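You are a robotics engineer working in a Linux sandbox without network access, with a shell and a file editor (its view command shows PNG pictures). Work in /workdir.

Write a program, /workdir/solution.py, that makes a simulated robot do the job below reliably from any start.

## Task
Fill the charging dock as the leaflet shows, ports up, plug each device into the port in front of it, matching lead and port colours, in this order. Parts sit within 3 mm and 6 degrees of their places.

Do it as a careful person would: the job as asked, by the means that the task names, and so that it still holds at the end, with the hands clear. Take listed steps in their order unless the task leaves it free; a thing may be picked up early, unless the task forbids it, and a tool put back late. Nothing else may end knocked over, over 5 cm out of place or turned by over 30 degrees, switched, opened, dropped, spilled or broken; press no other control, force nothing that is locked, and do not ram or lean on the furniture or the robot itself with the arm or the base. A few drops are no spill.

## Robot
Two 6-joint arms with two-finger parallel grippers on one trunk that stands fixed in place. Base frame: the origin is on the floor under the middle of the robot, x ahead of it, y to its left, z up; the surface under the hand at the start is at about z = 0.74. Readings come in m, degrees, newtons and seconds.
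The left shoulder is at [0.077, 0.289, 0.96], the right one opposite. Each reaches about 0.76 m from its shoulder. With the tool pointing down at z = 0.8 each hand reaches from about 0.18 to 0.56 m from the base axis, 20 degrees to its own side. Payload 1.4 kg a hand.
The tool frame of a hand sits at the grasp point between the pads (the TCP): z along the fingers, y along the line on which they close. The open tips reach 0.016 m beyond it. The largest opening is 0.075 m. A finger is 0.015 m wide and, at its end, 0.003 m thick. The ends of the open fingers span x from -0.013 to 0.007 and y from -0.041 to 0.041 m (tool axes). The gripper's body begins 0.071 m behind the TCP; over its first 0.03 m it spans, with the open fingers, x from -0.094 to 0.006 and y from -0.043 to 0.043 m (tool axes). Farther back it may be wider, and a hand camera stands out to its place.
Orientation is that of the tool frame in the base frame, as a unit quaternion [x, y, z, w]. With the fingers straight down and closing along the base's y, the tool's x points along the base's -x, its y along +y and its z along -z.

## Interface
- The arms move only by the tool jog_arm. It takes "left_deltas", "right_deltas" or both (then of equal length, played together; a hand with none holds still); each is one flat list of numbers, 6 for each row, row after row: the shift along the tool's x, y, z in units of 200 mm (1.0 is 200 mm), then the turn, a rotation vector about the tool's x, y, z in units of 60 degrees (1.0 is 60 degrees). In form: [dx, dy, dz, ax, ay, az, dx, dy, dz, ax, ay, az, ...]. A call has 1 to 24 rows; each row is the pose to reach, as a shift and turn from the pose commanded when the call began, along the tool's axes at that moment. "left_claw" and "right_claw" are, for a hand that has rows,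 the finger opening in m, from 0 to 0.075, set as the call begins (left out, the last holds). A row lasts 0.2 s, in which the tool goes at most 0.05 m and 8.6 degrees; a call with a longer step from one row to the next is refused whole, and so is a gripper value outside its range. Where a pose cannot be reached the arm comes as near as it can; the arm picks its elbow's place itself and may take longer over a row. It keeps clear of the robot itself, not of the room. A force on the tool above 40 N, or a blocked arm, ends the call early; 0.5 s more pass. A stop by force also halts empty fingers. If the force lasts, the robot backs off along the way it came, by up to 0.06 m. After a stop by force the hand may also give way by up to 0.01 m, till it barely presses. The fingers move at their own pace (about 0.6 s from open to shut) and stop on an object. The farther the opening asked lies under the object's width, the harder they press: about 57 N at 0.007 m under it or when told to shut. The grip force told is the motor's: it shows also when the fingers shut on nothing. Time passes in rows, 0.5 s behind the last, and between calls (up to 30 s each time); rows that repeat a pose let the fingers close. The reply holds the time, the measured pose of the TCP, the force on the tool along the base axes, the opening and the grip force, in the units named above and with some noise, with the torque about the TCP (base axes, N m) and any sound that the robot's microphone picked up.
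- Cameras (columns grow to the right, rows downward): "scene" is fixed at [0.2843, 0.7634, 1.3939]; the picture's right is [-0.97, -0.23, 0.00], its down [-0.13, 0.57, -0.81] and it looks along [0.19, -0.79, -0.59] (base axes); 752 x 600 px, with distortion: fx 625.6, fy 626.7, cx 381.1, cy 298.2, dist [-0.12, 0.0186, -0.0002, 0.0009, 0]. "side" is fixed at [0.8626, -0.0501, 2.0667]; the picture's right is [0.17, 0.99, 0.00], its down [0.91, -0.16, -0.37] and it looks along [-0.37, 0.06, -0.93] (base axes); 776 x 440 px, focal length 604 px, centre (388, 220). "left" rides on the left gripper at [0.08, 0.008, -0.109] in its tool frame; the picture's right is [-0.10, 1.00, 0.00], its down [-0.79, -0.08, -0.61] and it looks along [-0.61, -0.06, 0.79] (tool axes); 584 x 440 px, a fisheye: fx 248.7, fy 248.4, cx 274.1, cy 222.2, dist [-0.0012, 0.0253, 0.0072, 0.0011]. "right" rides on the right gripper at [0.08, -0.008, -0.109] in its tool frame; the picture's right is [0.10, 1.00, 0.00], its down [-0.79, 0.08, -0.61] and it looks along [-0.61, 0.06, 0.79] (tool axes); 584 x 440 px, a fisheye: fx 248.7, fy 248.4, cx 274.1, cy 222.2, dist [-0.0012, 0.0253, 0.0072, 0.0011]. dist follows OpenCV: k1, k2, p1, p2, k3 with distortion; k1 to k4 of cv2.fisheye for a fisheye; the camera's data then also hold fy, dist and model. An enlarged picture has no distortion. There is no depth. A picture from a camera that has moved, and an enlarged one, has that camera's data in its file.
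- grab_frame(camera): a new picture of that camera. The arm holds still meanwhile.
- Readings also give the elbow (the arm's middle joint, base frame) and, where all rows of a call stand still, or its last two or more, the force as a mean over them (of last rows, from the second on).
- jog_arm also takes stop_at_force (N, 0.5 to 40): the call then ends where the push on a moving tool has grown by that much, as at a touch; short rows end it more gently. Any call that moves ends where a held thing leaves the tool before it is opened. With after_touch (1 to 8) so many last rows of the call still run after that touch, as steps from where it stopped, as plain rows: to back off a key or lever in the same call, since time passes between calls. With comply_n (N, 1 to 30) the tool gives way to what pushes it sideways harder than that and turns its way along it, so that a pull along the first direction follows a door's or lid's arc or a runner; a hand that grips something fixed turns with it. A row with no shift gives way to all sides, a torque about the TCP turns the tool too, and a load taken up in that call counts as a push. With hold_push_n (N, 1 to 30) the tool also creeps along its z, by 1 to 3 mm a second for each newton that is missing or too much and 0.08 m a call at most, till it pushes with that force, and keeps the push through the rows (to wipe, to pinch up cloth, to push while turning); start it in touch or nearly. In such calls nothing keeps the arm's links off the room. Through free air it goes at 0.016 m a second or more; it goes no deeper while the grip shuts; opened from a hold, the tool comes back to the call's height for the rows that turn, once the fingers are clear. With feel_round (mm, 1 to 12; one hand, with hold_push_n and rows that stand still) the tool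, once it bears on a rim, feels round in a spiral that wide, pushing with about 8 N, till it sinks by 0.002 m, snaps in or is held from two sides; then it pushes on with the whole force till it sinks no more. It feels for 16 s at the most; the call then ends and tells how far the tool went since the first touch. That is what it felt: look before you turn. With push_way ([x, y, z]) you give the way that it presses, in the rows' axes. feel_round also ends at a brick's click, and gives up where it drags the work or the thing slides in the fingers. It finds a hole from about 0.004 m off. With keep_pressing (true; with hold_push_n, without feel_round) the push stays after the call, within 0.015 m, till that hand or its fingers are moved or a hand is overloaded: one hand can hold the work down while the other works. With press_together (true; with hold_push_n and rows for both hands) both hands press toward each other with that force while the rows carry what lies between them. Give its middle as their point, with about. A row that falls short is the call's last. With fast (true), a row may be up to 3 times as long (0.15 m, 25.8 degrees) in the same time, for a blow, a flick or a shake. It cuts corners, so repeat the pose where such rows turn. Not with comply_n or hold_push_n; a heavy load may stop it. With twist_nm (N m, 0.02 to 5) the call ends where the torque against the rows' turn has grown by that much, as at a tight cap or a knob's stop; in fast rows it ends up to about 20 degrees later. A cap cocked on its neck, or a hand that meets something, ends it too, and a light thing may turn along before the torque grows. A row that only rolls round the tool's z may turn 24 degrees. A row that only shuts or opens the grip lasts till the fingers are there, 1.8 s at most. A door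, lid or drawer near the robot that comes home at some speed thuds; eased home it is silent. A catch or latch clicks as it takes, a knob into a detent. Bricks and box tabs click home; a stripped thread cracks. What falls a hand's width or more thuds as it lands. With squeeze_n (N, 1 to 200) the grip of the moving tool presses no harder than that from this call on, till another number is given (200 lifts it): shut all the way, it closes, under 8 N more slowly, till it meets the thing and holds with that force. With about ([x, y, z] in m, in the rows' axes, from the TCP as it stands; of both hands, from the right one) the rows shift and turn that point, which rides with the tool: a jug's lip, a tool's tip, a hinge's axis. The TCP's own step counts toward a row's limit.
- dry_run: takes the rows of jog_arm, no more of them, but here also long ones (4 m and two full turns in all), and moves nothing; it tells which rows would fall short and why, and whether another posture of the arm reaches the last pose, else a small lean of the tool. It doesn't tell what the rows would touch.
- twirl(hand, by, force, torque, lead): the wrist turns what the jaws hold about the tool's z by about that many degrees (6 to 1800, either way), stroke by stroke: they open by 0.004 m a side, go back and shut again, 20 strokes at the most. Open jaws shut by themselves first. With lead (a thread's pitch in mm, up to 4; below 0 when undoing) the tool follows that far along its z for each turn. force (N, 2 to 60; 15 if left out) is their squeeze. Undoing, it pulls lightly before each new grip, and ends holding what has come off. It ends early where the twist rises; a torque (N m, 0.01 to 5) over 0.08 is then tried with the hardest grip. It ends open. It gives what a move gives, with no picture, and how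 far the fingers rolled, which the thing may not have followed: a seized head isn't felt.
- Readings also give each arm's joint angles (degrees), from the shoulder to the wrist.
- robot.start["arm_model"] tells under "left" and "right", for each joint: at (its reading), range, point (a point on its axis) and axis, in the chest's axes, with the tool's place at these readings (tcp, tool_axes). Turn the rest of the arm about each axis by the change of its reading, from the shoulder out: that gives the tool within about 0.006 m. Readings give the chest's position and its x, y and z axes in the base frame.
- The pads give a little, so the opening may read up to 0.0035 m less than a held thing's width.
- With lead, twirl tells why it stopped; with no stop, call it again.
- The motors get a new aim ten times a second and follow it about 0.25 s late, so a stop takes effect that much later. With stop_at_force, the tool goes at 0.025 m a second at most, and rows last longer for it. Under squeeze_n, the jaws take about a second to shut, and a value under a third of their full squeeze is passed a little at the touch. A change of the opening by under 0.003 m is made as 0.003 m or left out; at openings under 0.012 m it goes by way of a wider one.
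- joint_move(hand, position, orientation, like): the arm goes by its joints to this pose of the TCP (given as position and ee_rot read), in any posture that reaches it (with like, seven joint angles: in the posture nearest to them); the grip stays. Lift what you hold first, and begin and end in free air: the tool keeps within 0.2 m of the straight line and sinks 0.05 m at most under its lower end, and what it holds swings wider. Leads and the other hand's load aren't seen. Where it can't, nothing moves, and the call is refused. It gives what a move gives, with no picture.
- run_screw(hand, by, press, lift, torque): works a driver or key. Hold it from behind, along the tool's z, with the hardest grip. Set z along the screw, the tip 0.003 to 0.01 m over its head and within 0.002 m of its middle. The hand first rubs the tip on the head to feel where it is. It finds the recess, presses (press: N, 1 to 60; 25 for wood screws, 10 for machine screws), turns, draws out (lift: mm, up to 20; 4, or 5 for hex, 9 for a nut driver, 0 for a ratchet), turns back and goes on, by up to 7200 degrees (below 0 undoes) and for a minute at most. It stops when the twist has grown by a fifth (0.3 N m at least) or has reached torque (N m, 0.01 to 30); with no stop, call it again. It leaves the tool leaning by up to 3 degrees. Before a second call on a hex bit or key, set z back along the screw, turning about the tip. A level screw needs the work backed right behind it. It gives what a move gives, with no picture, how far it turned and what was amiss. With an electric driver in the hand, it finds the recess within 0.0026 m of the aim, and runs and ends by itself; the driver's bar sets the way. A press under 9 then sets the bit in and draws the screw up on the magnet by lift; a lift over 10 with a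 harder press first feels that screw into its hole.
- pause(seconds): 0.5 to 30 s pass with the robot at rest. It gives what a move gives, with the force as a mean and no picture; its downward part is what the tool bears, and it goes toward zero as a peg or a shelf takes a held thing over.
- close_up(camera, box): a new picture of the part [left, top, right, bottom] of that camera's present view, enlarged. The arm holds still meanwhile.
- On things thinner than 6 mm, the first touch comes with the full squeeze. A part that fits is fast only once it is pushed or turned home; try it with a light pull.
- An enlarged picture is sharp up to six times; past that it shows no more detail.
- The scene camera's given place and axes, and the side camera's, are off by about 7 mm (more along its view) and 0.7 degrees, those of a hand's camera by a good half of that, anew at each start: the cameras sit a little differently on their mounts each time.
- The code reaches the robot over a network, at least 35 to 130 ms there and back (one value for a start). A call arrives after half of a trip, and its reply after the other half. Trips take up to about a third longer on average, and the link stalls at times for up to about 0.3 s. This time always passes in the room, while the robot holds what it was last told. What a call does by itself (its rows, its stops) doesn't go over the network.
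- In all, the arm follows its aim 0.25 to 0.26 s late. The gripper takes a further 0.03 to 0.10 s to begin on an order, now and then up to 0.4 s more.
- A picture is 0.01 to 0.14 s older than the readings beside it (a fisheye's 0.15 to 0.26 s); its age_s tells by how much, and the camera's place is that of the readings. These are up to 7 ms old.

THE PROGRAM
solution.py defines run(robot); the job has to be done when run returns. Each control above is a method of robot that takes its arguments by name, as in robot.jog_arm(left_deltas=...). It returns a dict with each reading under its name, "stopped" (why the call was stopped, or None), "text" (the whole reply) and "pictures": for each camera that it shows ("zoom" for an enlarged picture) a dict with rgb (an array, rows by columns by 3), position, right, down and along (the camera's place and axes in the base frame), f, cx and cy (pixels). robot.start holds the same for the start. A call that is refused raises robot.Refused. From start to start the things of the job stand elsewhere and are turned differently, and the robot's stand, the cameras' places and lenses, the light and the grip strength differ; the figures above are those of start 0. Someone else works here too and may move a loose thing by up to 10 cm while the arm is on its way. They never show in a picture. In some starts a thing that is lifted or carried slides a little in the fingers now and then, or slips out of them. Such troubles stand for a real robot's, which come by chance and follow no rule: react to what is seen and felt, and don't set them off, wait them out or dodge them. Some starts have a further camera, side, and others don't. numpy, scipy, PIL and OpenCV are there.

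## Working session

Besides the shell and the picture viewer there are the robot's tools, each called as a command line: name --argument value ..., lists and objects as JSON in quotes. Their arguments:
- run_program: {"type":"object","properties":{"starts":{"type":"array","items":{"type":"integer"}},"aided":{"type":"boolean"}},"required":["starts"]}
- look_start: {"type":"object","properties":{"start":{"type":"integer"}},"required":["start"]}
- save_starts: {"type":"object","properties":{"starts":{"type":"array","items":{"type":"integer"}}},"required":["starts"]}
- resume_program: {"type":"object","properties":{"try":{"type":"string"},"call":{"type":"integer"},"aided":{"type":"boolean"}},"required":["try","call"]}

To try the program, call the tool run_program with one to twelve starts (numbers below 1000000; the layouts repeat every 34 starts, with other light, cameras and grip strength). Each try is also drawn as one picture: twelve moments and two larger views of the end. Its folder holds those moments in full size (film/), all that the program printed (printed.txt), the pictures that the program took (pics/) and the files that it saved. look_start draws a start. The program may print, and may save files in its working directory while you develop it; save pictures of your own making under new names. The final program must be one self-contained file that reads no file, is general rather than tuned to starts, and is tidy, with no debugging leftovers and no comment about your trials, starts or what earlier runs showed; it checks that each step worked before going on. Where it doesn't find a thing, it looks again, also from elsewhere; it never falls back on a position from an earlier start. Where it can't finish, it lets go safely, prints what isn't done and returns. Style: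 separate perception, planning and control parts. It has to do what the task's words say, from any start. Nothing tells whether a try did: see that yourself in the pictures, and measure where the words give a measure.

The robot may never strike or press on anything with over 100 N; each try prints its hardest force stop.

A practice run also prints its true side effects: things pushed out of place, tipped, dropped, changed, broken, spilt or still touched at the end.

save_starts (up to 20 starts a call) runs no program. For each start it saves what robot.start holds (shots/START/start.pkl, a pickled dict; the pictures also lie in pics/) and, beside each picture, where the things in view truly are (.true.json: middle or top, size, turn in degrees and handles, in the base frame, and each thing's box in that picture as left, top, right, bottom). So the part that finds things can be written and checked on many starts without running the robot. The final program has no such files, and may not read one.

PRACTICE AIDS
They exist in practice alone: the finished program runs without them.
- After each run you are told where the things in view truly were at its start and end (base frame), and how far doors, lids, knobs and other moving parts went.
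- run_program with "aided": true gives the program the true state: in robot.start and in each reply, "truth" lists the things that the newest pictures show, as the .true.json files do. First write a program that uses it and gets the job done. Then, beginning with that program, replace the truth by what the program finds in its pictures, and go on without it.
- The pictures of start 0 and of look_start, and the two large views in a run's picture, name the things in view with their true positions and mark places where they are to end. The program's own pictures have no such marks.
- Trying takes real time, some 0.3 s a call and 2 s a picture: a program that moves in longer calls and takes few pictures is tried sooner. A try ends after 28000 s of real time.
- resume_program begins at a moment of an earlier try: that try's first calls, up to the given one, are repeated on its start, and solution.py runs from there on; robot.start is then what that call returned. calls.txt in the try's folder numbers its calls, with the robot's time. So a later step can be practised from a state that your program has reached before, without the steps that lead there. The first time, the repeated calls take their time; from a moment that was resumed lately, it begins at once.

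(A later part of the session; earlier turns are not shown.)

```bash
cd /workdir && wc -l src/*.py && cat src/00_head.py src/10_parts.py src/20_view.py
```

```text
  168 src/00_head.py
  132 src/10_parts.py
  293 src/20_view.py
   55 src/30_dock.py
   15 src/32_fingers.py
  133 src/34_search.py
   48 src/36_fit.py
  111 src/40_scene.py
   80 src/50_kin.py
   88 src/52_calib.py
  116 src/54_plan.py
  104 src/56_grip.py
    8 src/58_places.py
  149 src/70_arm.py
  267 src/72_eyes.py
  118 src/80_hands.py
   86 src/90_job.py
 1971 total
"""Fill the charging dock as its leaflet shows and plug every device in."""
from dataclasses import dataclass, replace
import itertools

import cv2
import numpy as np
from scipy import ndimage
from scipy.sparse.csgraph import dijkstra
from scipy.spatial import ConvexHull
from scipy.spatial.transform import Rotation

MM = 0.001
TABLE_Z = 0.74
X, Y, Z = np.eye(3)


class Setback(Exception):
    """A step did not go as planned; the job takes stock and tries again."""


# ======================================================================
# Geometry. A frame is a 4 x 4 matrix; most helpers also take stacks of them.
# ======================================================================

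def unit(v):
    v = np.asarray(v, float)
    return v / np.maximum(np.linalg.norm(v, axis=-1, keepdims=True), 1e-12)


def dot(a, b):
    return np.sum(a * b, axis=-1)


def cross_matrix(vector):
    return np.cross(np.eye(3), np.asarray(vector, float)[..., None, :])


def spin(vector):
    """Rotation matrix of a rotation vector in radians."""
    angle, cross = np.linalg.norm(vector, axis=-1)[..., None, None] / np.pi, cross_matrix(vector)
    return np.eye(3) + np.sinc(angle) * cross + 0.5 * np.sinc(angle / 2) ** 2 * cross @ cross


def turn(axis, degrees):
    return spin(np.radians(degrees)[..., None] * np.asarray(axis, float))


def pose(position=(0, 0, 0), rotation=np.eye(3)):
    frame = np.zeros(np.broadcast_shapes(np.shape(position)[:-1], np.shape(rotation)[:-2]) + (4, 4))
    frame[..., :3, :3], frame[..., :3, 3], frame[..., 3, 3] = rotation, position, 1
    return frame


def inverse(frame):
    return np.linalg.inv(frame)


def apply(frame, points):
    """Points carried by one frame; a stack of frames gives a stack of point sets."""
    shift = frame[:3, 3] if frame.ndim == 2 else frame[..., None, :3, 3]
    return np.asarray(points, float) @ frame[..., :3, :3].swapaxes(-1, -2) + shift


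def shifted(frame, shift):
    """The frame moved along the axes that it is given in."""
    return pose(frame[..., :3, 3] + shift, frame[..., :3, :3])


def nudged(frame, step):
    """The frame shifted and turned about its own axes by a 6-vector."""
    return frame @ pose(step[..., :3], spin(step[..., 3:]))


def gap(frame, other):
    """The 6-vector that nudges one frame onto the other."""
    relative = inverse(frame) @ other
    return np.concatenate([relative[..., :3, 3], Rotation.from_matrix(relative[..., :3, :3]).as_rotvec()], -1)


def apart(frame, other):
    """Distance in metres and angle in degrees between two frames."""
    step = gap(frame, other)
    return np.linalg.norm(step[..., :3], axis=-1), np.degrees(np.linalg.norm(step[..., 3:], axis=-1))


def adjoint(frame):
    """Carries a 6-vector from a frame's own axes to the axes that the frame is given in."""
    rotation = frame[:3, :3]
    return np.block([[rotation, cross_matrix(frame[:3, 3]) @ rotation], [np.zeros((3, 3)), rotation]])


def line(start, goal, step=10 * MM, degrees=4.0):
    """Frames on the straight way from one frame to another, without the first."""
    distance, angle = apart(start, goal)
    count = int(max(distance / step, angle / degrees)) + 1
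    return nudged(start, np.arange(1, count + 1)[:, None] / count * gap(start, goal))


def flat_pose(x, y, z, yaw):
    return pose((x, y, z), turn(Z, yaw))


def yaw_of(frame):
    return np.degrees(np.arctan2(frame[1, 0], frame[0, 0]))


def wrap(degrees, period=360.0):
    return (degrees + period / 2) % period - period / 2


def spreads(shift_mm, turn_degrees):
    """Standard deviations of a 6-vector."""
    return np.r_[np.broadcast_to(shift_mm, 3) * MM, np.radians(np.broadcast_to(turn_degrees, 3))]


def lattice(xs, ys, zs):
    return np.array(list(itertools.product(xs, ys, zs)), float)


CUBE = lattice(*[(-0.5, 0.5)] * 3)


class Solid:
    """A convex body, given by its corners and the planes of its faces."""

    def __init__(self, corners, normals, offsets):
        self.corners, self.normals, self.offsets = corners, normals, offsets

    @staticmethod
    def box(frame, size):
        size = np.asarray(size, float)
        return Solid(CUBE * size, np.vstack([np.eye(3), -np.eye(3)]), np.tile(size / 2, 2)).placed(frame)

    @staticmethod
    def rod(start, end, width):
        along = unit(end - start)
        across = unit(np.cross(along, np.eye(3)[np.abs(along).argmin()]))
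        frame = pose((start + end) / 2, np.c_[across, np.cross(along, across), along])
        return Solid.box(frame, (width, width, np.linalg.norm(end - start) + width))

    @staticmethod
    def hull(corners):
        planes = np.unique(ConvexHull(corners).equations.round(6), axis=0)
        return Solid(corners, planes[:, :3], -planes[:, 3])

    def placed(self, frame):
        normals = self.normals @ frame[:3, :3].T
        return Solid(apply(frame, self.corners), normals, self.offsets + normals @ frame[:3, 3])

    def distance(self, points):
        """How far points lie outside a box; below zero inside."""
        heights = points @ self.normals.T - self.offsets
        return np.linalg.norm(np.maximum(heights, 0), axis=-1) + np.minimum(heights.max(-1), 0)

    def entry(self, eye, points, margin=0.0):
        """At what share of the way from the eye to each point the body, grown by a margin, begins."""
        height = eye @ self.normals.T - self.offsets - margin
        rate = (points - eye) @ self.normals.T
        crossing = -height / np.where(np.abs(rate) < 1e-12, 1e-12, rate)
        enter = np.maximum(np.where(rate < 0, crossing, 0).max(-1), 0)
        return np.where(enter < np.where(rate >= 0, crossing, np.inf).min(-1), enter, np.inf)


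def in_sight(eye, points, solids, margin=MM):
    seen = np.ones(points.shape[:-1], bool)
    for solid in solids:
        seen &= solid.entry(eye, points, margin) >= 1
    return seen

# ======================================================================
# The parts, by their own measures
# ======================================================================
# Dock frame: origin in the middle of the top face, x from the ports to the pockets,
# y toward the red port, z up.

DOCK_SIZE = np.array([140, 260, 36]) * MM
ROW_X = 27 * MM
PORT_X = -43 * MM
SLOT_Y = np.array([112, 56, 0, -56, -112]) * MM
BAY_Y = np.array([84, 28, -28, -84]) * MM
SLOT_SIZE = np.array([56.7, 5.7]) * MM
POCKET_SIZES = np.array([[60.2, 11.3], [59.2, 27.2], [47.2, 18.2], [41.2, 33.2]]) * MM
SLOT_DEPTH, POCKET_DEPTH = 16 * MM, 16 * MM
COLOURS = ("red", "white", "blue", "yellow")
SOCKET_RIM = np.array([5.2, 11.0]) * MM


@dataclass
class Tint:
    """A colour as multiples of the table's red, green and blue, and how far its logarithms stray."""
    ratios: tuple
    hue_spread: float = 0.22
    shade_spread: float = 0.45


TINTS = {
    "table": Tint((1.0, 1.0, 1.0), 0.025), "dock": Tint((0.43, 0.47, 0.58)), "hole": Tint((0.15, 0.16, 0.2)),
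    "red": Tint((1.0, 0.38, 0.35), 0.25), "white": Tint((0.98, 1.005, 1.07), 0.033, 0.4),
    "blue": Tint((0.3, 0.62, 1.25), 0.3), "yellow": Tint((1.15, 1.0, 0.38), 0.25),
    "teal": Tint((0.25, 0.5, 0.55), 0.2), "pink": Tint((0.86, 0.64, 0.72), 0.08),
    "grey": Tint((0.66, 0.675, 0.725), 0.04), "black": Tint((0.17, 0.17, 0.17), 0.3, 0.7),
    "wood": Tint((0.84, 0.71, 0.55), 0.06), "finger": Tint((0.3, 0.3, 0.33)),
}


@dataclass
class Block:
    """A box with rounded edges."""
    centre: np.ndarray
    size: np.ndarray
    rounding: float
    tint: str

    @staticmethod
    def upright(x, y, low, high, rounding, tint):
        """A block on the z axis; measures in millimetres."""
        return Block(np.array([0, 0, low + high]) / 2 * MM, np.array([x, y, high - low]) * MM, rounding * MM, tint)

    def solid(self):
        return Solid.box(pose(self.centre), self.size)


@dataclass(eq=False)
class Shape:
    """A loose part. Its frame sits at the end that goes in first, with the dock's axes when it is in place."""
    name: str
    blocks: list
    has_port: bool = False

    @property
    def body(self):
        return self.blocks[0]

    @property
    def size(self):
        return np.r_[self.body.size[:2], self.body.centre[2] + self.body.size[2] / 2]

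    @property
    def is_plug(self):
        return len(self.blocks) > 1

    @property
    def tip(self):
        """The length of a plug's metal end."""
        return self.blocks[1].size[2]

    @property
    def marks(self):
        """Points that tell a plug's ends apart, each with 1 where the lead's colour shows and 0 where not."""
        if not self.is_plug:
            return np.zeros((0, 4))
        behind = [(0, 0, self.size[2] + z * MM, 1) for z in (2.5, 6, 9.5)]
        return np.array(behind + [(0, 0, z * MM, 0) for z in (-4, -2, 3)])

    def solid(self, frame):
        return Solid.box(frame @ pose(self.size[2] / 2 * Z), self.size)

    def skin(self):
        """Points all over the part's edges and faces."""
        points = lattice(*(np.linspace(-0.5, 0.5, int(extent / (9 * MM)) + 2) for extent in self.size))
        return (points[np.abs(points).max(1) == 0.5] + 0.5 * Z) * self.size


DIVIDER = Shape("divider", [Block.upright(55.5, 4.5, 0, 60, 1.3, "grey")])
RACK = Shape("rack", [Block.upright(80, 219, 0, 20.5, 0.3, "wood")])
RACK_SLOTS = pose(lattice([0], np.arange(-88, 93, 36), [5]) * MM)
DEVICES = (
    Shape("phone", [Block.upright(59, 10, 0, 124, 2, "black")], True),
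    Shape("big battery pack", [Block.upright(58, 26, 0, 104, 2.5, "white")], True),
    Shape("slim battery pack", [Block.upright(46, 17, 0, 92, 2, "pink")], True),
    Shape("speaker", [Block.upright(40, 32, 0, 80, 2.5, "teal")], True),
)
WIDE_PLUGS = tuple(Shape(f"wide {colour} plug", [Block.upright(9, 16.8, 8.7, 34.4, 1.6, colour),
                                                 Block.upright(4.5, 12, 0, 8.7, 0.4, "")]) for colour in COLOURS)
NARROW_PLUGS = tuple(Shape(f"narrow {colour} plug", [Block.upright(7.5, 12.9, 6.5, 32.2, 1.3, colour),
                                                     Block.upright(2.7, 8.4, 0, 6.5, 0.4, "")]) for colour in COLOURS)


# The gripper, in the tool frame: a finger's reach toward -x and its thickness at each z, in millimetres.
FINGER_Z, FINGER_BACK, FINGER_THICKNESS = (-71, -62, -12, 15.5), (-94, -85, -31, -5), (28, 28, 7.7, 3)
FINGER_FRONT = 6
WIDE_OPEN = 0.075
PALM = Solid.box(pose((-0.044, 0, -0.086)), (0.1, 0.1, 0.03))
WRIST_SOLIDS = [Solid.box(pose((-0.044, 0, -0.16)), (0.075, 0.075, 0.13)),
                Solid.box(pose((0.05, 0, -0.118)), (0.11, 0.04, 0.035))]
ROBOT_STAND = [Solid.box(pose((0.05, y, 0.87)), (0.11, 0.11, 0.26)) for y in (-0.3, 0.3)]
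ROBOT_STAND.append(Solid.box(pose((-0.02, 0, 0.8)), (0.37, 0.9, 0.2)))


def finger_section(z, opening, across=2):
    """Points around both fingers at one depth."""
    xs = np.linspace(np.interp(z, FINGER_Z, FINGER_BACK), FINGER_FRONT, across)
    points = lattice(xs, (0, np.interp(z, FINGER_Z, FINGER_THICKNESS)), [z]) * MM + opening / 2 * Y
    return points, points * (1, -1, 1)


def gripper_solids(opening):
    sections = [finger_section(z, opening) for z in FINGER_Z]
    return [PALM] + [Solid.hull(np.vstack([section[side] for section in chosen]))
                     for side in (0, 1) for chosen in (sections[:3], sections[2:])]

# ======================================================================
# Perception: pictures and edge fitting
# ======================================================================

class View:
    """A picture with its lens, and the camera's pose in the base frame."""

    def __init__(self, picture, table=None):
        self.rgb = picture["rgb"]
        self.height, self.width = self.rgb.shape[:2]
        self.focal = np.array([picture["f"], picture.get("fy", picture["f"])], float)
        self.centre = np.array([picture["cx"], picture["cy"]], float)
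        self.lens = picture.get("model")
        self.dist = np.array(picture.get("dist", []), float)
        axes = np.array([picture["right"], picture["down"], picture["along"]], float).T
        self.told = pose(picture["position"], Rotation.from_matrix(axes).as_matrix())
        self.frame = self.told
        self.blockers = []
        self.image = cv2.GaussianBlur(self.rgb.astype(np.float32), (0, 0), 0.7)
        self.table = self.table_colour() if table is None else table
        colours = self.image[::5, ::5].reshape(-1, 3)
        for _ in range(2):
            bare = likeness(colours / self.table, "table") > 0.5
            if bare.mean() > 0.12:
                self.table = np.median(colours[bare], axis=0)

    @property
    def eye(self):
        return self.frame[:3, 3]

    def pixels(self, points):
        """Pixels of points that are given in the camera's own axes."""
        points = np.asarray(points, float)
        side, depth = points[..., :2], points[..., 2:]
        if self.lens == "fisheye":
            radius = np.maximum(np.linalg.norm(side, axis=-1, keepdims=True), 1e-9)
            angle = np.arctan2(radius, depth)
            flat = side / radius * angle * np.polyval(np.r_[self.dist[::-1], 1], angle ** 2)
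            return np.where(angle < 1.13, flat * self.focal + self.centre, -1e4)
        flat = side / np.maximum(depth, 1e-4)
        if self.lens:
            k1, k2, p1, p2, k3 = self.dist
            x, y = flat[..., 0], flat[..., 1]
            r2 = np.minimum(x * x + y * y, 1.5)
            gain = 1 + r2 * (k1 + r2 * (k2 + r2 * k3))
            flat = np.stack([x * gain + 2 * p1 * x * y + p2 * (r2 + 2 * x * x),
                             y * gain + p1 * (r2 + 2 * y * y) + 2 * p2 * x * y], -1)
        return np.clip(flat * self.focal + self.centre, -1e4, 1e4)

    def project(self, points):
        return self.pixels(apply(inverse(self.frame), points))

    def rays(self, pixels):
        """Unit directions, in the base frame, of the lines of sight through pixels."""
        pixels = np.asarray(pixels, float).reshape(-1, 1, 2)
        matrix = np.array([[self.focal[0], 0, self.centre[0]], [0, self.focal[1], self.centre[1]], [0, 0, 1]])
        if self.lens == "fisheye":
            flat = cv2.fisheye.undistortPoints(pixels, matrix, self.dist)
        else:
            flat = cv2.undistortPoints(pixels, matrix, self.dist if self.lens else None)
        flat = flat.reshape(-1, 2)
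        return unit(np.c_[flat, np.ones(len(flat))]) @ self.frame[:3, :3].T

    def on_level(self, pixels, z):
        rays = self.rays(pixels)
        return self.eye + rays * ((z - self.eye[2]) / np.minimum(rays[:, 2], -1e-3))[:, None]

    def shows(self, pixels, margin=2):
        u, v = pixels[..., 0], pixels[..., 1]
        return (u >= margin) & (v >= margin) & (u < self.width - 1 - margin) & (v < self.height - 1 - margin)

    def sees(self, points, others=()):
        """Whether points are in the picture, and hidden neither by the robot nor by other solids."""
        return (self.shows(self.project(points)) & in_sight(self.eye, points, self.blockers)
                & in_sight(self.eye, points, others, -0.3 * MM))

    def box_around(self, points, margin):
        """The part of the picture that holds some points, no smaller than enlarging is worth."""
        pixels = self.project(points)
        pixels = pixels[pixels[:, 0] > -1e3]
        if not len(pixels):
            raise Setback("the camera looks the wrong way")
        size = np.array([self.width, self.height]) - 1
        low, high = np.clip(pixels.min(0) - margin, 0, size), np.clip(pixels.max(0) + margin, 0, size)
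        half = np.maximum((high - low) / 2, 42)
        middle = np.clip((low + high) / 2, half, size - half)
        return [int(value) for value in np.r_[middle - half, middle + half]]

    def sample(self, pixels, layer=None):
        """Values of the picture, or of a layer of the same size, between pixels."""
        layer = self.image if layer is None else layer
        flat = pixels.reshape(-1, 2).astype(np.float32)
        padded = np.resize(flat, (len(flat) // 256 + 1, 256, 2))
        values = cv2.remap(layer, padded[..., 0], padded[..., 1], cv2.INTER_LINEAR)
        values = values.reshape((-1,) + layer.shape[2:])[:len(flat)]
        return values.reshape(pixels.shape[:-1] + layer.shape[2:])

    def table_colour(self):
        """The commonest light colour among the pixels that look at the work area."""
        pixels = self.project(level_grid((0.2, 0.7), (-0.55, 0.5), TABLE_Z, 0.006))
        colours = self.sample(pixels[self.shows(pixels)])
        if len(colours) < 30:
            colours = self.image[::6, ::6].reshape(-1, 3)
        light = colours[colours[:, 1] > 0.6 * np.percentile(colours[:, 1], 90)]
        return np.maximum(np.median(light, axis=0), 1.0)


def level_grid(xs, ys, z, step):
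    x, y = np.meshgrid(np.arange(*xs, step), np.arange(*ys, step), indexing="ij")
    return np.stack([x, y, np.full_like(x, z)], -1)


def likeness(ratios, name):
    """How much colours, as multiples of the table's, resemble a tint under some shading."""
    tint = TINTS[name]
    logs = np.log(np.maximum(ratios, 0.02) / tint.ratios)
    shade = logs.mean(-1)
    hue = np.sum((logs - shade[..., None]) ** 2, -1)
    return np.exp(-0.5 * (hue / tint.hue_spread ** 2 + (shade / tint.shade_spread) ** 2))


@dataclass
class Edges:
    """Points on edges, each with the edge's direction and a direction across it.

    `contrast` is the change of colour to expect when crossing that way, zero if unknown.
    `inside` then names the tint that is left behind, if that is known. `inward` limits the
    search on that side, where another edge runs close by.
    """
    points: np.ndarray
    along: np.ndarray
    across: np.ndarray
    contrast: np.ndarray
    inside: np.ndarray
    inward: np.ndarray

    @staticmethod
    def line(start, end, across, inside="", outside="", step=2 * MM, inward=np.inf):
        start, end = np.asarray(start, float), np.asarray(end, float)
        count = max(3, int(np.linalg.norm(end - start) / step))
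        points = start + (np.arange(count)[:, None] + 0.5) / count * (end - start)
        contrast = np.subtract(TINTS[outside].ratios, TINTS[inside].ratios) if outside else np.zeros(3)
        directions = (np.tile(unit(v), (count, 1)) for v in (end - start, across, contrast))
        return Edges(points, *directions, np.full(count, "" if outside else inside, "U12"), np.full(count, inward))

    @staticmethod
    def rectangle(centre, size, inside="", outside="", corner=MM, step=2 * MM):
        """The outline of a level rectangle, short of its corners."""
        sides = []
        for (out, run), sign in itertools.product(((0, 1), (1, 0)), (-1, 1)):
            middle = np.asarray(centre, float) + sign * size[out] / 2 * np.eye(3)[out]
            half = (size[run] / 2 - corner) * np.eye(3)[run]
            sides.append(Edges.line(middle - half, middle + half, sign * np.eye(3)[out], inside, outside, step))
        return Edges.join(sides)

    @staticmethod
    def join(parts):
        return Edges(*(np.concatenate(column) for column in zip(*(vars(part).values() for part in parts))))

    def placed(self, frame):
        rotation = frame[:3, :3].T
        return replace(self, points=apply(frame, self.points), along=self.along @ rotation, across=self.across @ rotation)

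    def __getitem__(self, chosen):
        return Edges(*(column[chosen] for column in vars(self).values()))


@dataclass
class Matches:
    """Where the edges of a model were found in one view."""
    view: View
    points: np.ndarray
    pixels: np.ndarray
    normals: np.ndarray
    weights: np.ndarray
    sought: int

    def errors(self, frame):
        return np.sum((self.view.project(apply(frame, self.points)) - self.pixels) * self.normals, -1)


def match_edges(view, edges, frame, reach, faintest=2.0):
    """Looks across each edge of a model, up to `reach` metres either way, for a colour step."""
    to_camera = inverse(view.frame) @ frame
    points = apply(to_camera, edges.points)
    pixels = view.pixels(points)
    tangents = unit(view.pixels(apply(to_camera, edges.points + 0.2 * MM * edges.along)) - pixels)
    normals = tangents[:, ::-1] * [1, -1]
    outward = np.sum((view.pixels(apply(to_camera, edges.points + 0.2 * MM * edges.across)) - pixels) * normals, -1)
    normals = normals * np.where(outward < 0, -1, 1)[:, None]
    shown = view.shows(pixels, 4) & (points[:, 2] > 0.02) & in_sight(view.eye, apply(frame, edges.points), view.blockers)
    if not shown.any():
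        return Matches(view, edges.points[shown], pixels[shown], normals[shown], np.zeros(0), 0)
    edges, pixels, tangents, normals = edges[shown], pixels[shown], tangents[shown], normals[shown]
    scale = view.focal[0] / np.median(np.linalg.norm(points[shown], axis=1))
    span = float(np.clip(reach * scale, 2.0, 70))
    offsets = np.arange(-np.ceil(span) - 1.5, np.ceil(span) + 1.6, 0.5)
    spots = pixels[:, None] + offsets[:, None] * normals[:, None]
    profile = sum(view.sample(spots + k * tangents[:, None]) for k in (-1.5, 0, 1.5)) / 3
    slope = profile[:, 2:] - profile[:, :-2]
    known = np.any(edges.contrast != 0, axis=1)
    strength = np.where(known[:, None], np.einsum("nkc,nc->nk", slope, edges.contrast),
                        np.linalg.norm(slope, axis=-1))
    strength = strength * (view.shows(spots[:, 2:], 2) & view.shows(spots[:, :-2], 2))
    before, middle, after = strength[:, :-2], strength[:, 1:-1], strength[:, 2:]
    offsets = offsets[2:-2]
    peaks = (middle >= before) & (middle > after) & (middle > faintest) & (offsets > -1.5 - scale * edges.inward[:, None])
    merit = peaks * np.sqrt(np.maximum(middle, 0)) * np.exp(-0.5 * (offsets / (0.8 * span)) ** 2)
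    for name in set(edges.inside) - {""}:
        own = edges.inside == name
        like = np.pad(likeness(profile[own] / view.table, name), ((0, 0), (3, 3)), "edge")
        merit[own] *= 0.1 + like[:, :-10] * (1 - 0.7 * like[:, 10:])
    rows, best = np.arange(len(merit)), merit.argmax(1)
    found = merit[rows, best] > 0
    before, middle, after = before[rows, best], middle[rows, best], after[rows, best]
    offset = offsets[best] + 0.25 * (before - after) / np.minimum(before - 2 * middle + after, -1e-6)
    weights = np.clip(middle / 8.0, 0.2, 1.0)
    return Matches(view, edges.points[found], (pixels + offset[:, None] * normals)[found],
                   normals[found], weights[found], len(found))


@dataclass
class Fit:
    """A fitted pose, the information on its nudges, and how well the edges bear it out."""
    frame: np.ndarray
    information: np.ndarray
    support: float
    count: int

    def spread(self):
        """Largest standard deviation of the position, in metres."""
        covariance = np.linalg.inv(self.information + 1e-3 * np.eye(6))
        return float(np.sqrt(np.linalg.eigvalsh(covariance[:3, :3])[-1]))


def fit_pose(views, model, guess, prior, reaches, start=None, edge_noise=1.8):
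    """Moves a model from its guessed pose onto the edges of the views.

    `model(view, frame)` gives the edges to expect, `prior` the standard deviations of the
    guess along its own axes, `reaches` the search width of each round in metres.
    """
    frame = guess if start is None else start
    steps = np.diag([1e-5] * 3 + [1e-4] * 3)
    stiffness = np.diag(1 / np.asarray(prior) ** 2)
    for reach in reaches:
        found = [match_edges(view, model(view, frame), frame, reach) for view in views]
        weights = np.concatenate([m.weights for m in found])
        if len(weights) < 8:
            return Fit(frame, np.zeros((6, 6)), 0.0, 0)
        widths = np.concatenate([np.full(len(m.weights), reach * m.view.focal[0] / np.linalg.norm(
            m.view.eye - frame[:3, 3])) for m in found])
        for share in (0.6, 0.35, 0.2, 0.12):
            errors = np.concatenate([m.errors(frame) for m in found])
            slopes = np.stack([(np.concatenate([m.errors(nudged(frame, s)) for m in found]) - errors) / s.sum()
                               for s in steps], 1)
            trust = weights / (1 + (errors / np.maximum(share * widths, 0.7)) ** 2) ** 2 / edge_noise ** 2
            information = slopes.T @ (slopes * trust[:, None])
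            pull = stiffness @ gap(frame, guess) - slopes.T @ (trust * errors)
            frame = nudged(frame, np.linalg.solve(information + stiffness, pull))
    close = np.abs(np.concatenate([m.errors(frame) for m in found])) < np.maximum(0.15 * widths, 1.0)
    return Fit(frame, information, close.sum() / sum(m.sought for m in found), int(close.sum()))



def outline(block, eye, count=16):
    """The silhouette of a block with rounded edges, for an eye given in the block's part frame."""
    inner, sides = block.size / 2 - block.rounding, []
    for run, signs in itertools.product(range(3), itertools.product((-1, 1), repeat=2)):
        along, corner = np.eye(3)[run], np.roll(np.r_[0, signs], run)
        middle = block.centre + corner * inner
        across = unit(np.cross(along, eye - middle))
        across = across * np.sign(across @ corner)
        if np.all(across * corner >= 0):
            face = np.sum(block.size * np.abs(across) * ((eye - middle) * corner < 0))
            middle, half = middle + block.rounding * across, along * (inner[run] - 0.3 * MM)
            sides.append(Edges.line(middle - half, middle + half, across, block.tint,
                                    step=2 * (inner[run] - 0.3 * MM) / count, inward=face / 2))
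    return Edges.join(sides)


def shape_edges(shape, view, frame, others=()):
    """The edges of a part that a view should show, with other solids standing around."""
    eye = apply(inverse(frame), view.eye)
    parts = []
    for block in shape.blocks:
        edges = outline(block, eye)
        rest = [other.solid() for other in shape.blocks if other is not block]
        parts.append(edges[in_sight(eye, edges.points, rest, 0.0)])
    if shape.has_port and eye[2] > shape.size[2] + 10 * MM:
        parts.append(Edges.rectangle(shape.size[2] * Z, SOCKET_RIM, corner=0.7 * MM, step=MM))
    edges = Edges.join(parts)
    return edges[in_sight(view.eye, apply(frame, edges.points), others, -0.5 * MM)]
```

```bash
cd /workdir && cat src/30_dock.py src/32_fingers.py src/34_search.py src/36_fit.py
```

```text
# ======================================================================
# Perception: the dock
# ======================================================================

def dock_edges():
    parts = [Edges.rectangle((0, 0, 0), DOCK_SIZE, corner=2 * MM, step=5 * MM)]
    for y in SLOT_Y:
        parts.append(Edges.rectangle((ROW_X, y, 0), SLOT_SIZE, "hole", "dock", MM, 4 * MM))
    for y, size, colour in zip(BAY_Y, POCKET_SIZES, COLOURS):
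        parts.append(Edges.rectangle((ROW_X, y, 0), size, "hole", "dock", MM, 4 * MM))
        parts.append(Edges.rectangle((PORT_X, y, 0), (30 * MM, 36 * MM), colour, "dock", 5.5 * MM))
        parts.append(Edges.rectangle((PORT_X, y, 0), (20 * MM, 26 * MM), "dock", colour, 1.5 * MM))
    return Edges.join(parts)


def rack_edges():
    top = RACK.size[2] * Z
    parts = [Edges.rectangle(top, RACK.size, corner=2 * MM, step=5 * MM)]
    for slot, size in zip(RACK_SLOTS, [(61, 11.5)] + [(58, 7)] * 5):
        parts.append(Edges.rectangle(top + slot[1, 3] * Y, np.array(size) * MM, "hole", "wood", MM, 3 * MM))
    return Edges.join(parts)


DOCK_EDGES, RACK_EDGES = dock_edges(), rack_edges()


def search_dock(view, rise=0.0):
    """Slides the pattern of the port rings over a level view; gives a score and a pose."""
    step, top = 2 * MM, TABLE_Z + DOCK_SIZE[2] + rise
    grid = level_grid((0.15, 0.85), (-0.55, 0.4), top, step)
    pixels = view.project(grid)
    ratios = view.sample(pixels) / view.table
    shown = view.shows(pixels)
    layers = {name: likeness(ratios, name) * shown for name in ("red", "blue", "yellow")}
    layers["white"] = np.clip(ratios.min(-1) - 0.4, 0, 0.6) * shown
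    layers["dock"] = likeness(ratios, "dock") * shown
    ring = np.array([(x, y) for x in (-12.5, 12.5) for y in (-12, -4, 4, 12)]
                    + [(x, y) for x in (-6, 6) for y in (-15.5, 15.5)]) * MM
    around = np.array([(-21, 0), (21, 0), (0, -27), (0, 27), (-6, -7), (6, 7)]) * MM
    size = np.array(grid.shape[:2]) - 160

    def mean_at(name, spots, yaw):
        cells = np.rint(spots @ turn(Z, yaw)[:2, :2].T / step).astype(int) + 80
        return sum(layers[name][i:i + size[0], j:j + size[1]] for i, j in cells) / len(cells)

    best = (0.0, None)
    for yaw in np.arange(-45, 46, 3.0):
        score = sum(np.sqrt(mean_at(name, ring + (PORT_X, y), yaw) * mean_at("dock", around + (PORT_X, y), yaw))
                    * (0.4 if name == "white" else 1.0) for name, y in zip(COLOURS, BAY_Y))
        i, j = np.unravel_index(score.argmax(), score.shape)
        if score[i, j] > best[0]:
            best = (float(score[i, j]), flat_pose(*grid[i + 80, j + 80], yaw))
    return best



def finger_edges(opening):
    """The outline of the fingers as their own camera sees it, in the tool frame."""
    strokes = [([(4.7, 0.1, 15.3), (-5.1, 0, 14.95), (-17.7, 0, 0.9), (-34.7, 1.15, -18)], -Y),
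               ([(5.8, 2.9, 15), (6, 7.65, -12.4), (6.2, 14.9, -30)], Y),
               ([(5.4, 0.25, 14.93), (6.2, 2.4, 15.15)], Z)]
    parts = []
    for (corners, across), mirror in itertools.product(strokes, ((1, 1, 1), (1, -1, 1))):
        corners = (np.array(corners) * MM + opening / 2 * Y) * mirror
        for start, end in zip(corners, corners[1:]):
            trim = 0.1 * (end - start)
            parts.append(Edges.line(start + trim, end - trim, across * mirror, "finger", "table",
                                    np.linalg.norm(end - start) / 14))
    return Edges.join(parts)


# ======================================================================
# Perception: searching for a part by its colour and silhouette
# ======================================================================

STANDING = np.eye(3)[None]
LYING = np.array([turn(X, 90), turn(Y, 90)])


class Evidence:
    """How much each pixel of a view looks like a tint, and how far the sight is free there.

    `solids` stand in the way, and so may anything of the `veils` tints. `alike` are known things
    of the same tint, which tell nothing new.
    """
    COARSE = 4

    def __init__(self, view, tint, solids, alike=(), veils=()):
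        self.view = view
        ratios = cv2.GaussianBlur(view.image, (0, 0), 0.6) / view.table
        own = likeness(ratios, tint)
        self.layer = (own / (own + likeness(ratios, "table") + 0.12)).astype(np.float32)
        columns, rows = np.meshgrid(np.arange(0, view.width + self.COARSE, self.COARSE),
                                    np.arange(0, view.height + self.COARSE, self.COARSE))
        ahead = view.eye + view.rays(np.stack([columns, rows], -1))
        depth = np.min([solid.entry(view.eye, ahead) for solid in [*view.blockers, *solids]], 0, initial=9.0)
        for solid in alike:
            depth[solid.entry(view.eye, ahead, MM) <= depth + 3 * MM] = 0
        coarse = view.sample(np.stack([columns, rows], -1).reshape(-1, 2)) / view.table
        for veil in veils:
            depth[likeness(coarse, veil) > 0.25 + likeness(coarse, "table")] = 0
        self.depth = ndimage.minimum_filter(depth.reshape(rows.shape), 2).astype(np.float32)

    def read(self, points, layer=None):
        """The layer's values at points, and whether they are in sight."""
        pixels = self.view.project(points)
        free = self.view.sample(pixels / self.COARSE, self.depth) + 4 * MM
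        seen = self.view.shows(pixels) & (np.linalg.norm(points - self.view.eye, axis=-1) < free)
        return self.view.sample(pixels, self.layer if layer is None else layer), seen

    def girth(self, points):
        """The radius of the largest ball around each point that would show the tint all over."""
        inside = cv2.distanceTransform((self.layer > 0.45).astype(np.uint8), cv2.DIST_L2, 3)
        radius, seen = self.read(points, inside)
        return radius * np.linalg.norm(points - self.view.eye, axis=-1) / self.view.focal[0], seen


def agreement(shape, frames, evidence, margin):
    """How well the views bear out a part at each of a stack of poses, from below 0 up to 1."""
    block, axes = shape.body, frames[:, :3, :3].swapaxes(1, 2)
    centres, half = apply(frames, block.centre[None]), block.size / 2 - 0.3 * block.rounding
    core = apply(frames, block.centre + np.vstack([CUBE * (0.5, 0.3, 0.7), [(0, 0, 0)]]) * block.size)
    spots = apply(frames, shape.marks[:, :3])
    stations = np.array([-0.75, -0.25, 0.25, 0.75])[:, None] * (axes * half[:, None])[:, :, None, None]
    total, weight = np.zeros(len(frames)), np.full(len(frames), 0.25)
    for witness in evidence:
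        sight = centres - witness.view.eye
        distance = np.linalg.norm(sight, axis=-1)
        across = np.cross(axes, unit(sight))
        lengths = np.linalg.norm(across, axis=-1) * np.sqrt(half)
        lengths = (lengths / lengths.sum(1, keepdims=True) / 8)[:, :, None, None]
        across = unit(across)
        corners = (np.sign(across @ axes.swapaxes(1, 2)) * (1 - np.eye(3)) * half) @ axes
        sides = np.array([-1, 1])[:, None, None]
        rim = centres[:, None, None] + stations + sides * corners[:, :, None, None]
        step = np.maximum(margin, 1.3 * distance / witness.view.focal[0])[..., None, None, None]
        step = step * sides * across[:, :, None, None]
        (inner, inner_seen), (outer, outer_seen) = witness.read(rim - step), witness.read(rim + step)
        seen = lengths * (inner_seen & outer_seen)
        filled, core_seen = witness.read(core)
        marked, marks_seen = witness.read(spots)
        total += np.sum(seen * (inner - outer), axis=(1, 2, 3)) - 0.5 * np.mean(core_seen * np.maximum(0.75 - filled, 0), 1)
        total -= 0.07 * np.sum(marks_seen * np.maximum(np.abs(marked - shape.marks[:, 3]) - 0.25, 0), 1)
        weight += 0.85 * seen.sum(axis=(1, 2, 3)) + 0.15 * core_seen.mean(1)
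    return total / weight


def blobs(shape, evidence, low, high, count):
    """Points in a box where the views agree on a lump of the part's colour and thickness."""
    thickness, widest = np.sort(shape.body.size)[:2]
    step = np.clip(thickness / 2, 3.5 * MM, 8 * MM)
    grid = np.stack(np.meshgrid(*(np.arange(a, b, step) for a, b in zip(low, high)), indexing="ij"), -1)
    votes, voters = np.zeros(grid.shape[:3]), np.full(grid.shape[:3], 0.7)
    for witness in evidence:
        radius, seen = witness.girth(grid)
        votes += seen * (np.minimum(radius / (0.38 * thickness), 1) ** 2 * (radius < 0.8 * widest) - 0.3 * (radius == 0))
        voters += seen
    votes = ndimage.gaussian_filter(votes / voters, 0.8)
    peaks = (votes == ndimage.maximum_filter(votes, int(shape.body.size[2] / step * 0.6) | 1)) & (votes > 0.1)
    return grid[peaks][np.argsort(-votes[peaks])[:count]]


def evolve(shape, frames, evidence, freedom, random):
    """Breeds poses toward the best agreement. `freedom` tells which of the base's six axes may change."""
    size = shape.body.size
    for share in (1.0, 0.7, 0.5, 0.35, 0.25, 0.17, 0.1, 0.06):
        margin = np.clip(share * 0.12 * size.max(), 0.05 * size.max(), 0.45 * size.min())
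        scores = agreement(shape, frames, evidence, margin)
        best = np.argsort(-scores)[:max(4, int(24 * share))]
        parents = frames[np.resize(best, 160)]
        steps = random.normal(size=(160, 6)) * freedom * share * np.r_[[0.2 * size.max()] * 3, [0.45] * 3]
        steps *= random.random((160, 6)) < 0.6
        steps[:len(best)] = 0
        middles = apply(parents, shape.body.centre[None])[:, 0] + steps[:, :3]
        frames = pose(middles, spin(steps[:, 3:]) @ parents[:, :3, :3]) @ pose(-shape.body.centre)
    return float(scores[best[0]]), frames[0]


def resting(shape, stance, middles, yaws, level=TABLE_Z):
    """Poses of a part that rests on a level in a stance, with its middle above given points."""
    height = np.abs(stance[2]) @ shape.body.size / 2
    middles = np.asarray(middles) * (1, 1, 0) + (level + height) * Z
    return pose(middles, turn(Z, yaws) @ stance) @ pose(-shape.body.centre)


def search(shape, evidence, low, high, stances, tumbling=False, count=5):
    """Likely poses of a part in a box, each with its agreement and whether it rests flat, the best first."""
    random, size, broods = np.random.default_rng(0), shape.body.size, []
    for blob in blobs(shape, evidence, low, high, 4 * count):
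        scatter = blob + random.normal(size=(300, 3)) * 0.12 * size.max()
        for stance in stances:
            if blob[2] < TABLE_Z + np.abs(stance[2]) @ size + 12 * MM:
                broods.append((resting(shape, stance, scatter, random.uniform(0, 360, 300)), True))
        if tumbling:
            broods.append((pose(scatter, Rotation.random(300, random_state=random).as_matrix()) @ pose(-shape.body.centre), False))
    broods.sort(key=lambda brood: -agreement(shape, brood[0], evidence, 0.45 * size.min()).max())
    found = []
    for flat in (True, False):
        for frames in [frames for frames, rests in broods if rests == flat][:count]:
            score, frame = evolve(shape, frames, evidence, np.array([1, 1, 0, 0, 0, 1]) if flat else np.ones(6), random)
            found.append((score + 0.03 * flat, frame, flat))
    return sorted(found, key=lambda entry: -entry[0])


# ======================================================================
# Perception: measuring a part whose pose is roughly known
# ======================================================================

FINE_REACHES = (4 * MM, 3 * MM, 2 * MM, 1.2 * MM, 0.8 * MM)
WIDE_REACHES = (11 * MM, 7 * MM, *FINE_REACHES)


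def fit_part(views, shape, guess, pivot, prior, others, reaches=FINE_REACHES):
    """Fits a part's edges. `prior` tells how far it may shift and turn along the axes of the `pivot` frame."""
    inside = inverse(pivot) @ guess
    fit = fit_pose(views, lambda view, frame: shape_edges(shape, view, frame @ inside, others).placed(inside),
                   pivot, prior, reaches)
    carry = adjoint(inside)
    return Fit(fit.frame @ inside, carry.T @ fit.information @ carry, fit.support, fit.count)


def best_fit(views, shape, guess, pivot, prior, slack, others):
    """Fits a part near its guessed pose, and with `slack` for a prior if the edges don't bear that out."""
    near = fit_part(views, shape, guess, pivot, prior, others, FINE_REACHES[1:])
    if near.support > 0.88:
        return near
    far = fit_part(views, shape, guess, pivot, slack, others, WIDE_REACHES)
    return far if far.support > near.support + 0.05 else near


def colour_share(views, shape, frame, others):
    """How much of what the views show of a part's place has the part's colour."""
    block = shape.body
    points = apply(frame, block.centre + lattice(*[(-0.3, -0.1, 0.1, 0.3)] * 3) * block.size)
    ratios = np.vstack([view.sample(view.project(points[view.sees(points, others)])) / view.table for view in views])
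    return float(np.mean(likeness(ratios, block.tint) > 0.08 + likeness(ratios, "table"))) if len(ratios) else 0.0


def anchor(view, edges, others, shift_mm):
    """Moves a view so that edges of known place show where they belong. Tells whether that worked."""
    edges = edges[view.sees(edges.points, others)]
    if len(edges.points) < 25:
        return False
    middle = pose(edges.points.mean(0))
    model = edges.placed(inverse(middle))
    fit = fit_pose([view], lambda *_: model, middle, spreads(shift_mm, 0.15 * shift_mm), (2.2 * shift_mm * MM, *FINE_REACHES))
    print("   anchor", round(fit.support, 2), fit.count, gap(middle, fit.frame) * U)
    if fit.support > 0.5:
        view.frame = middle @ inverse(fit.frame) @ view.frame
    return fit.support > 0.5
```

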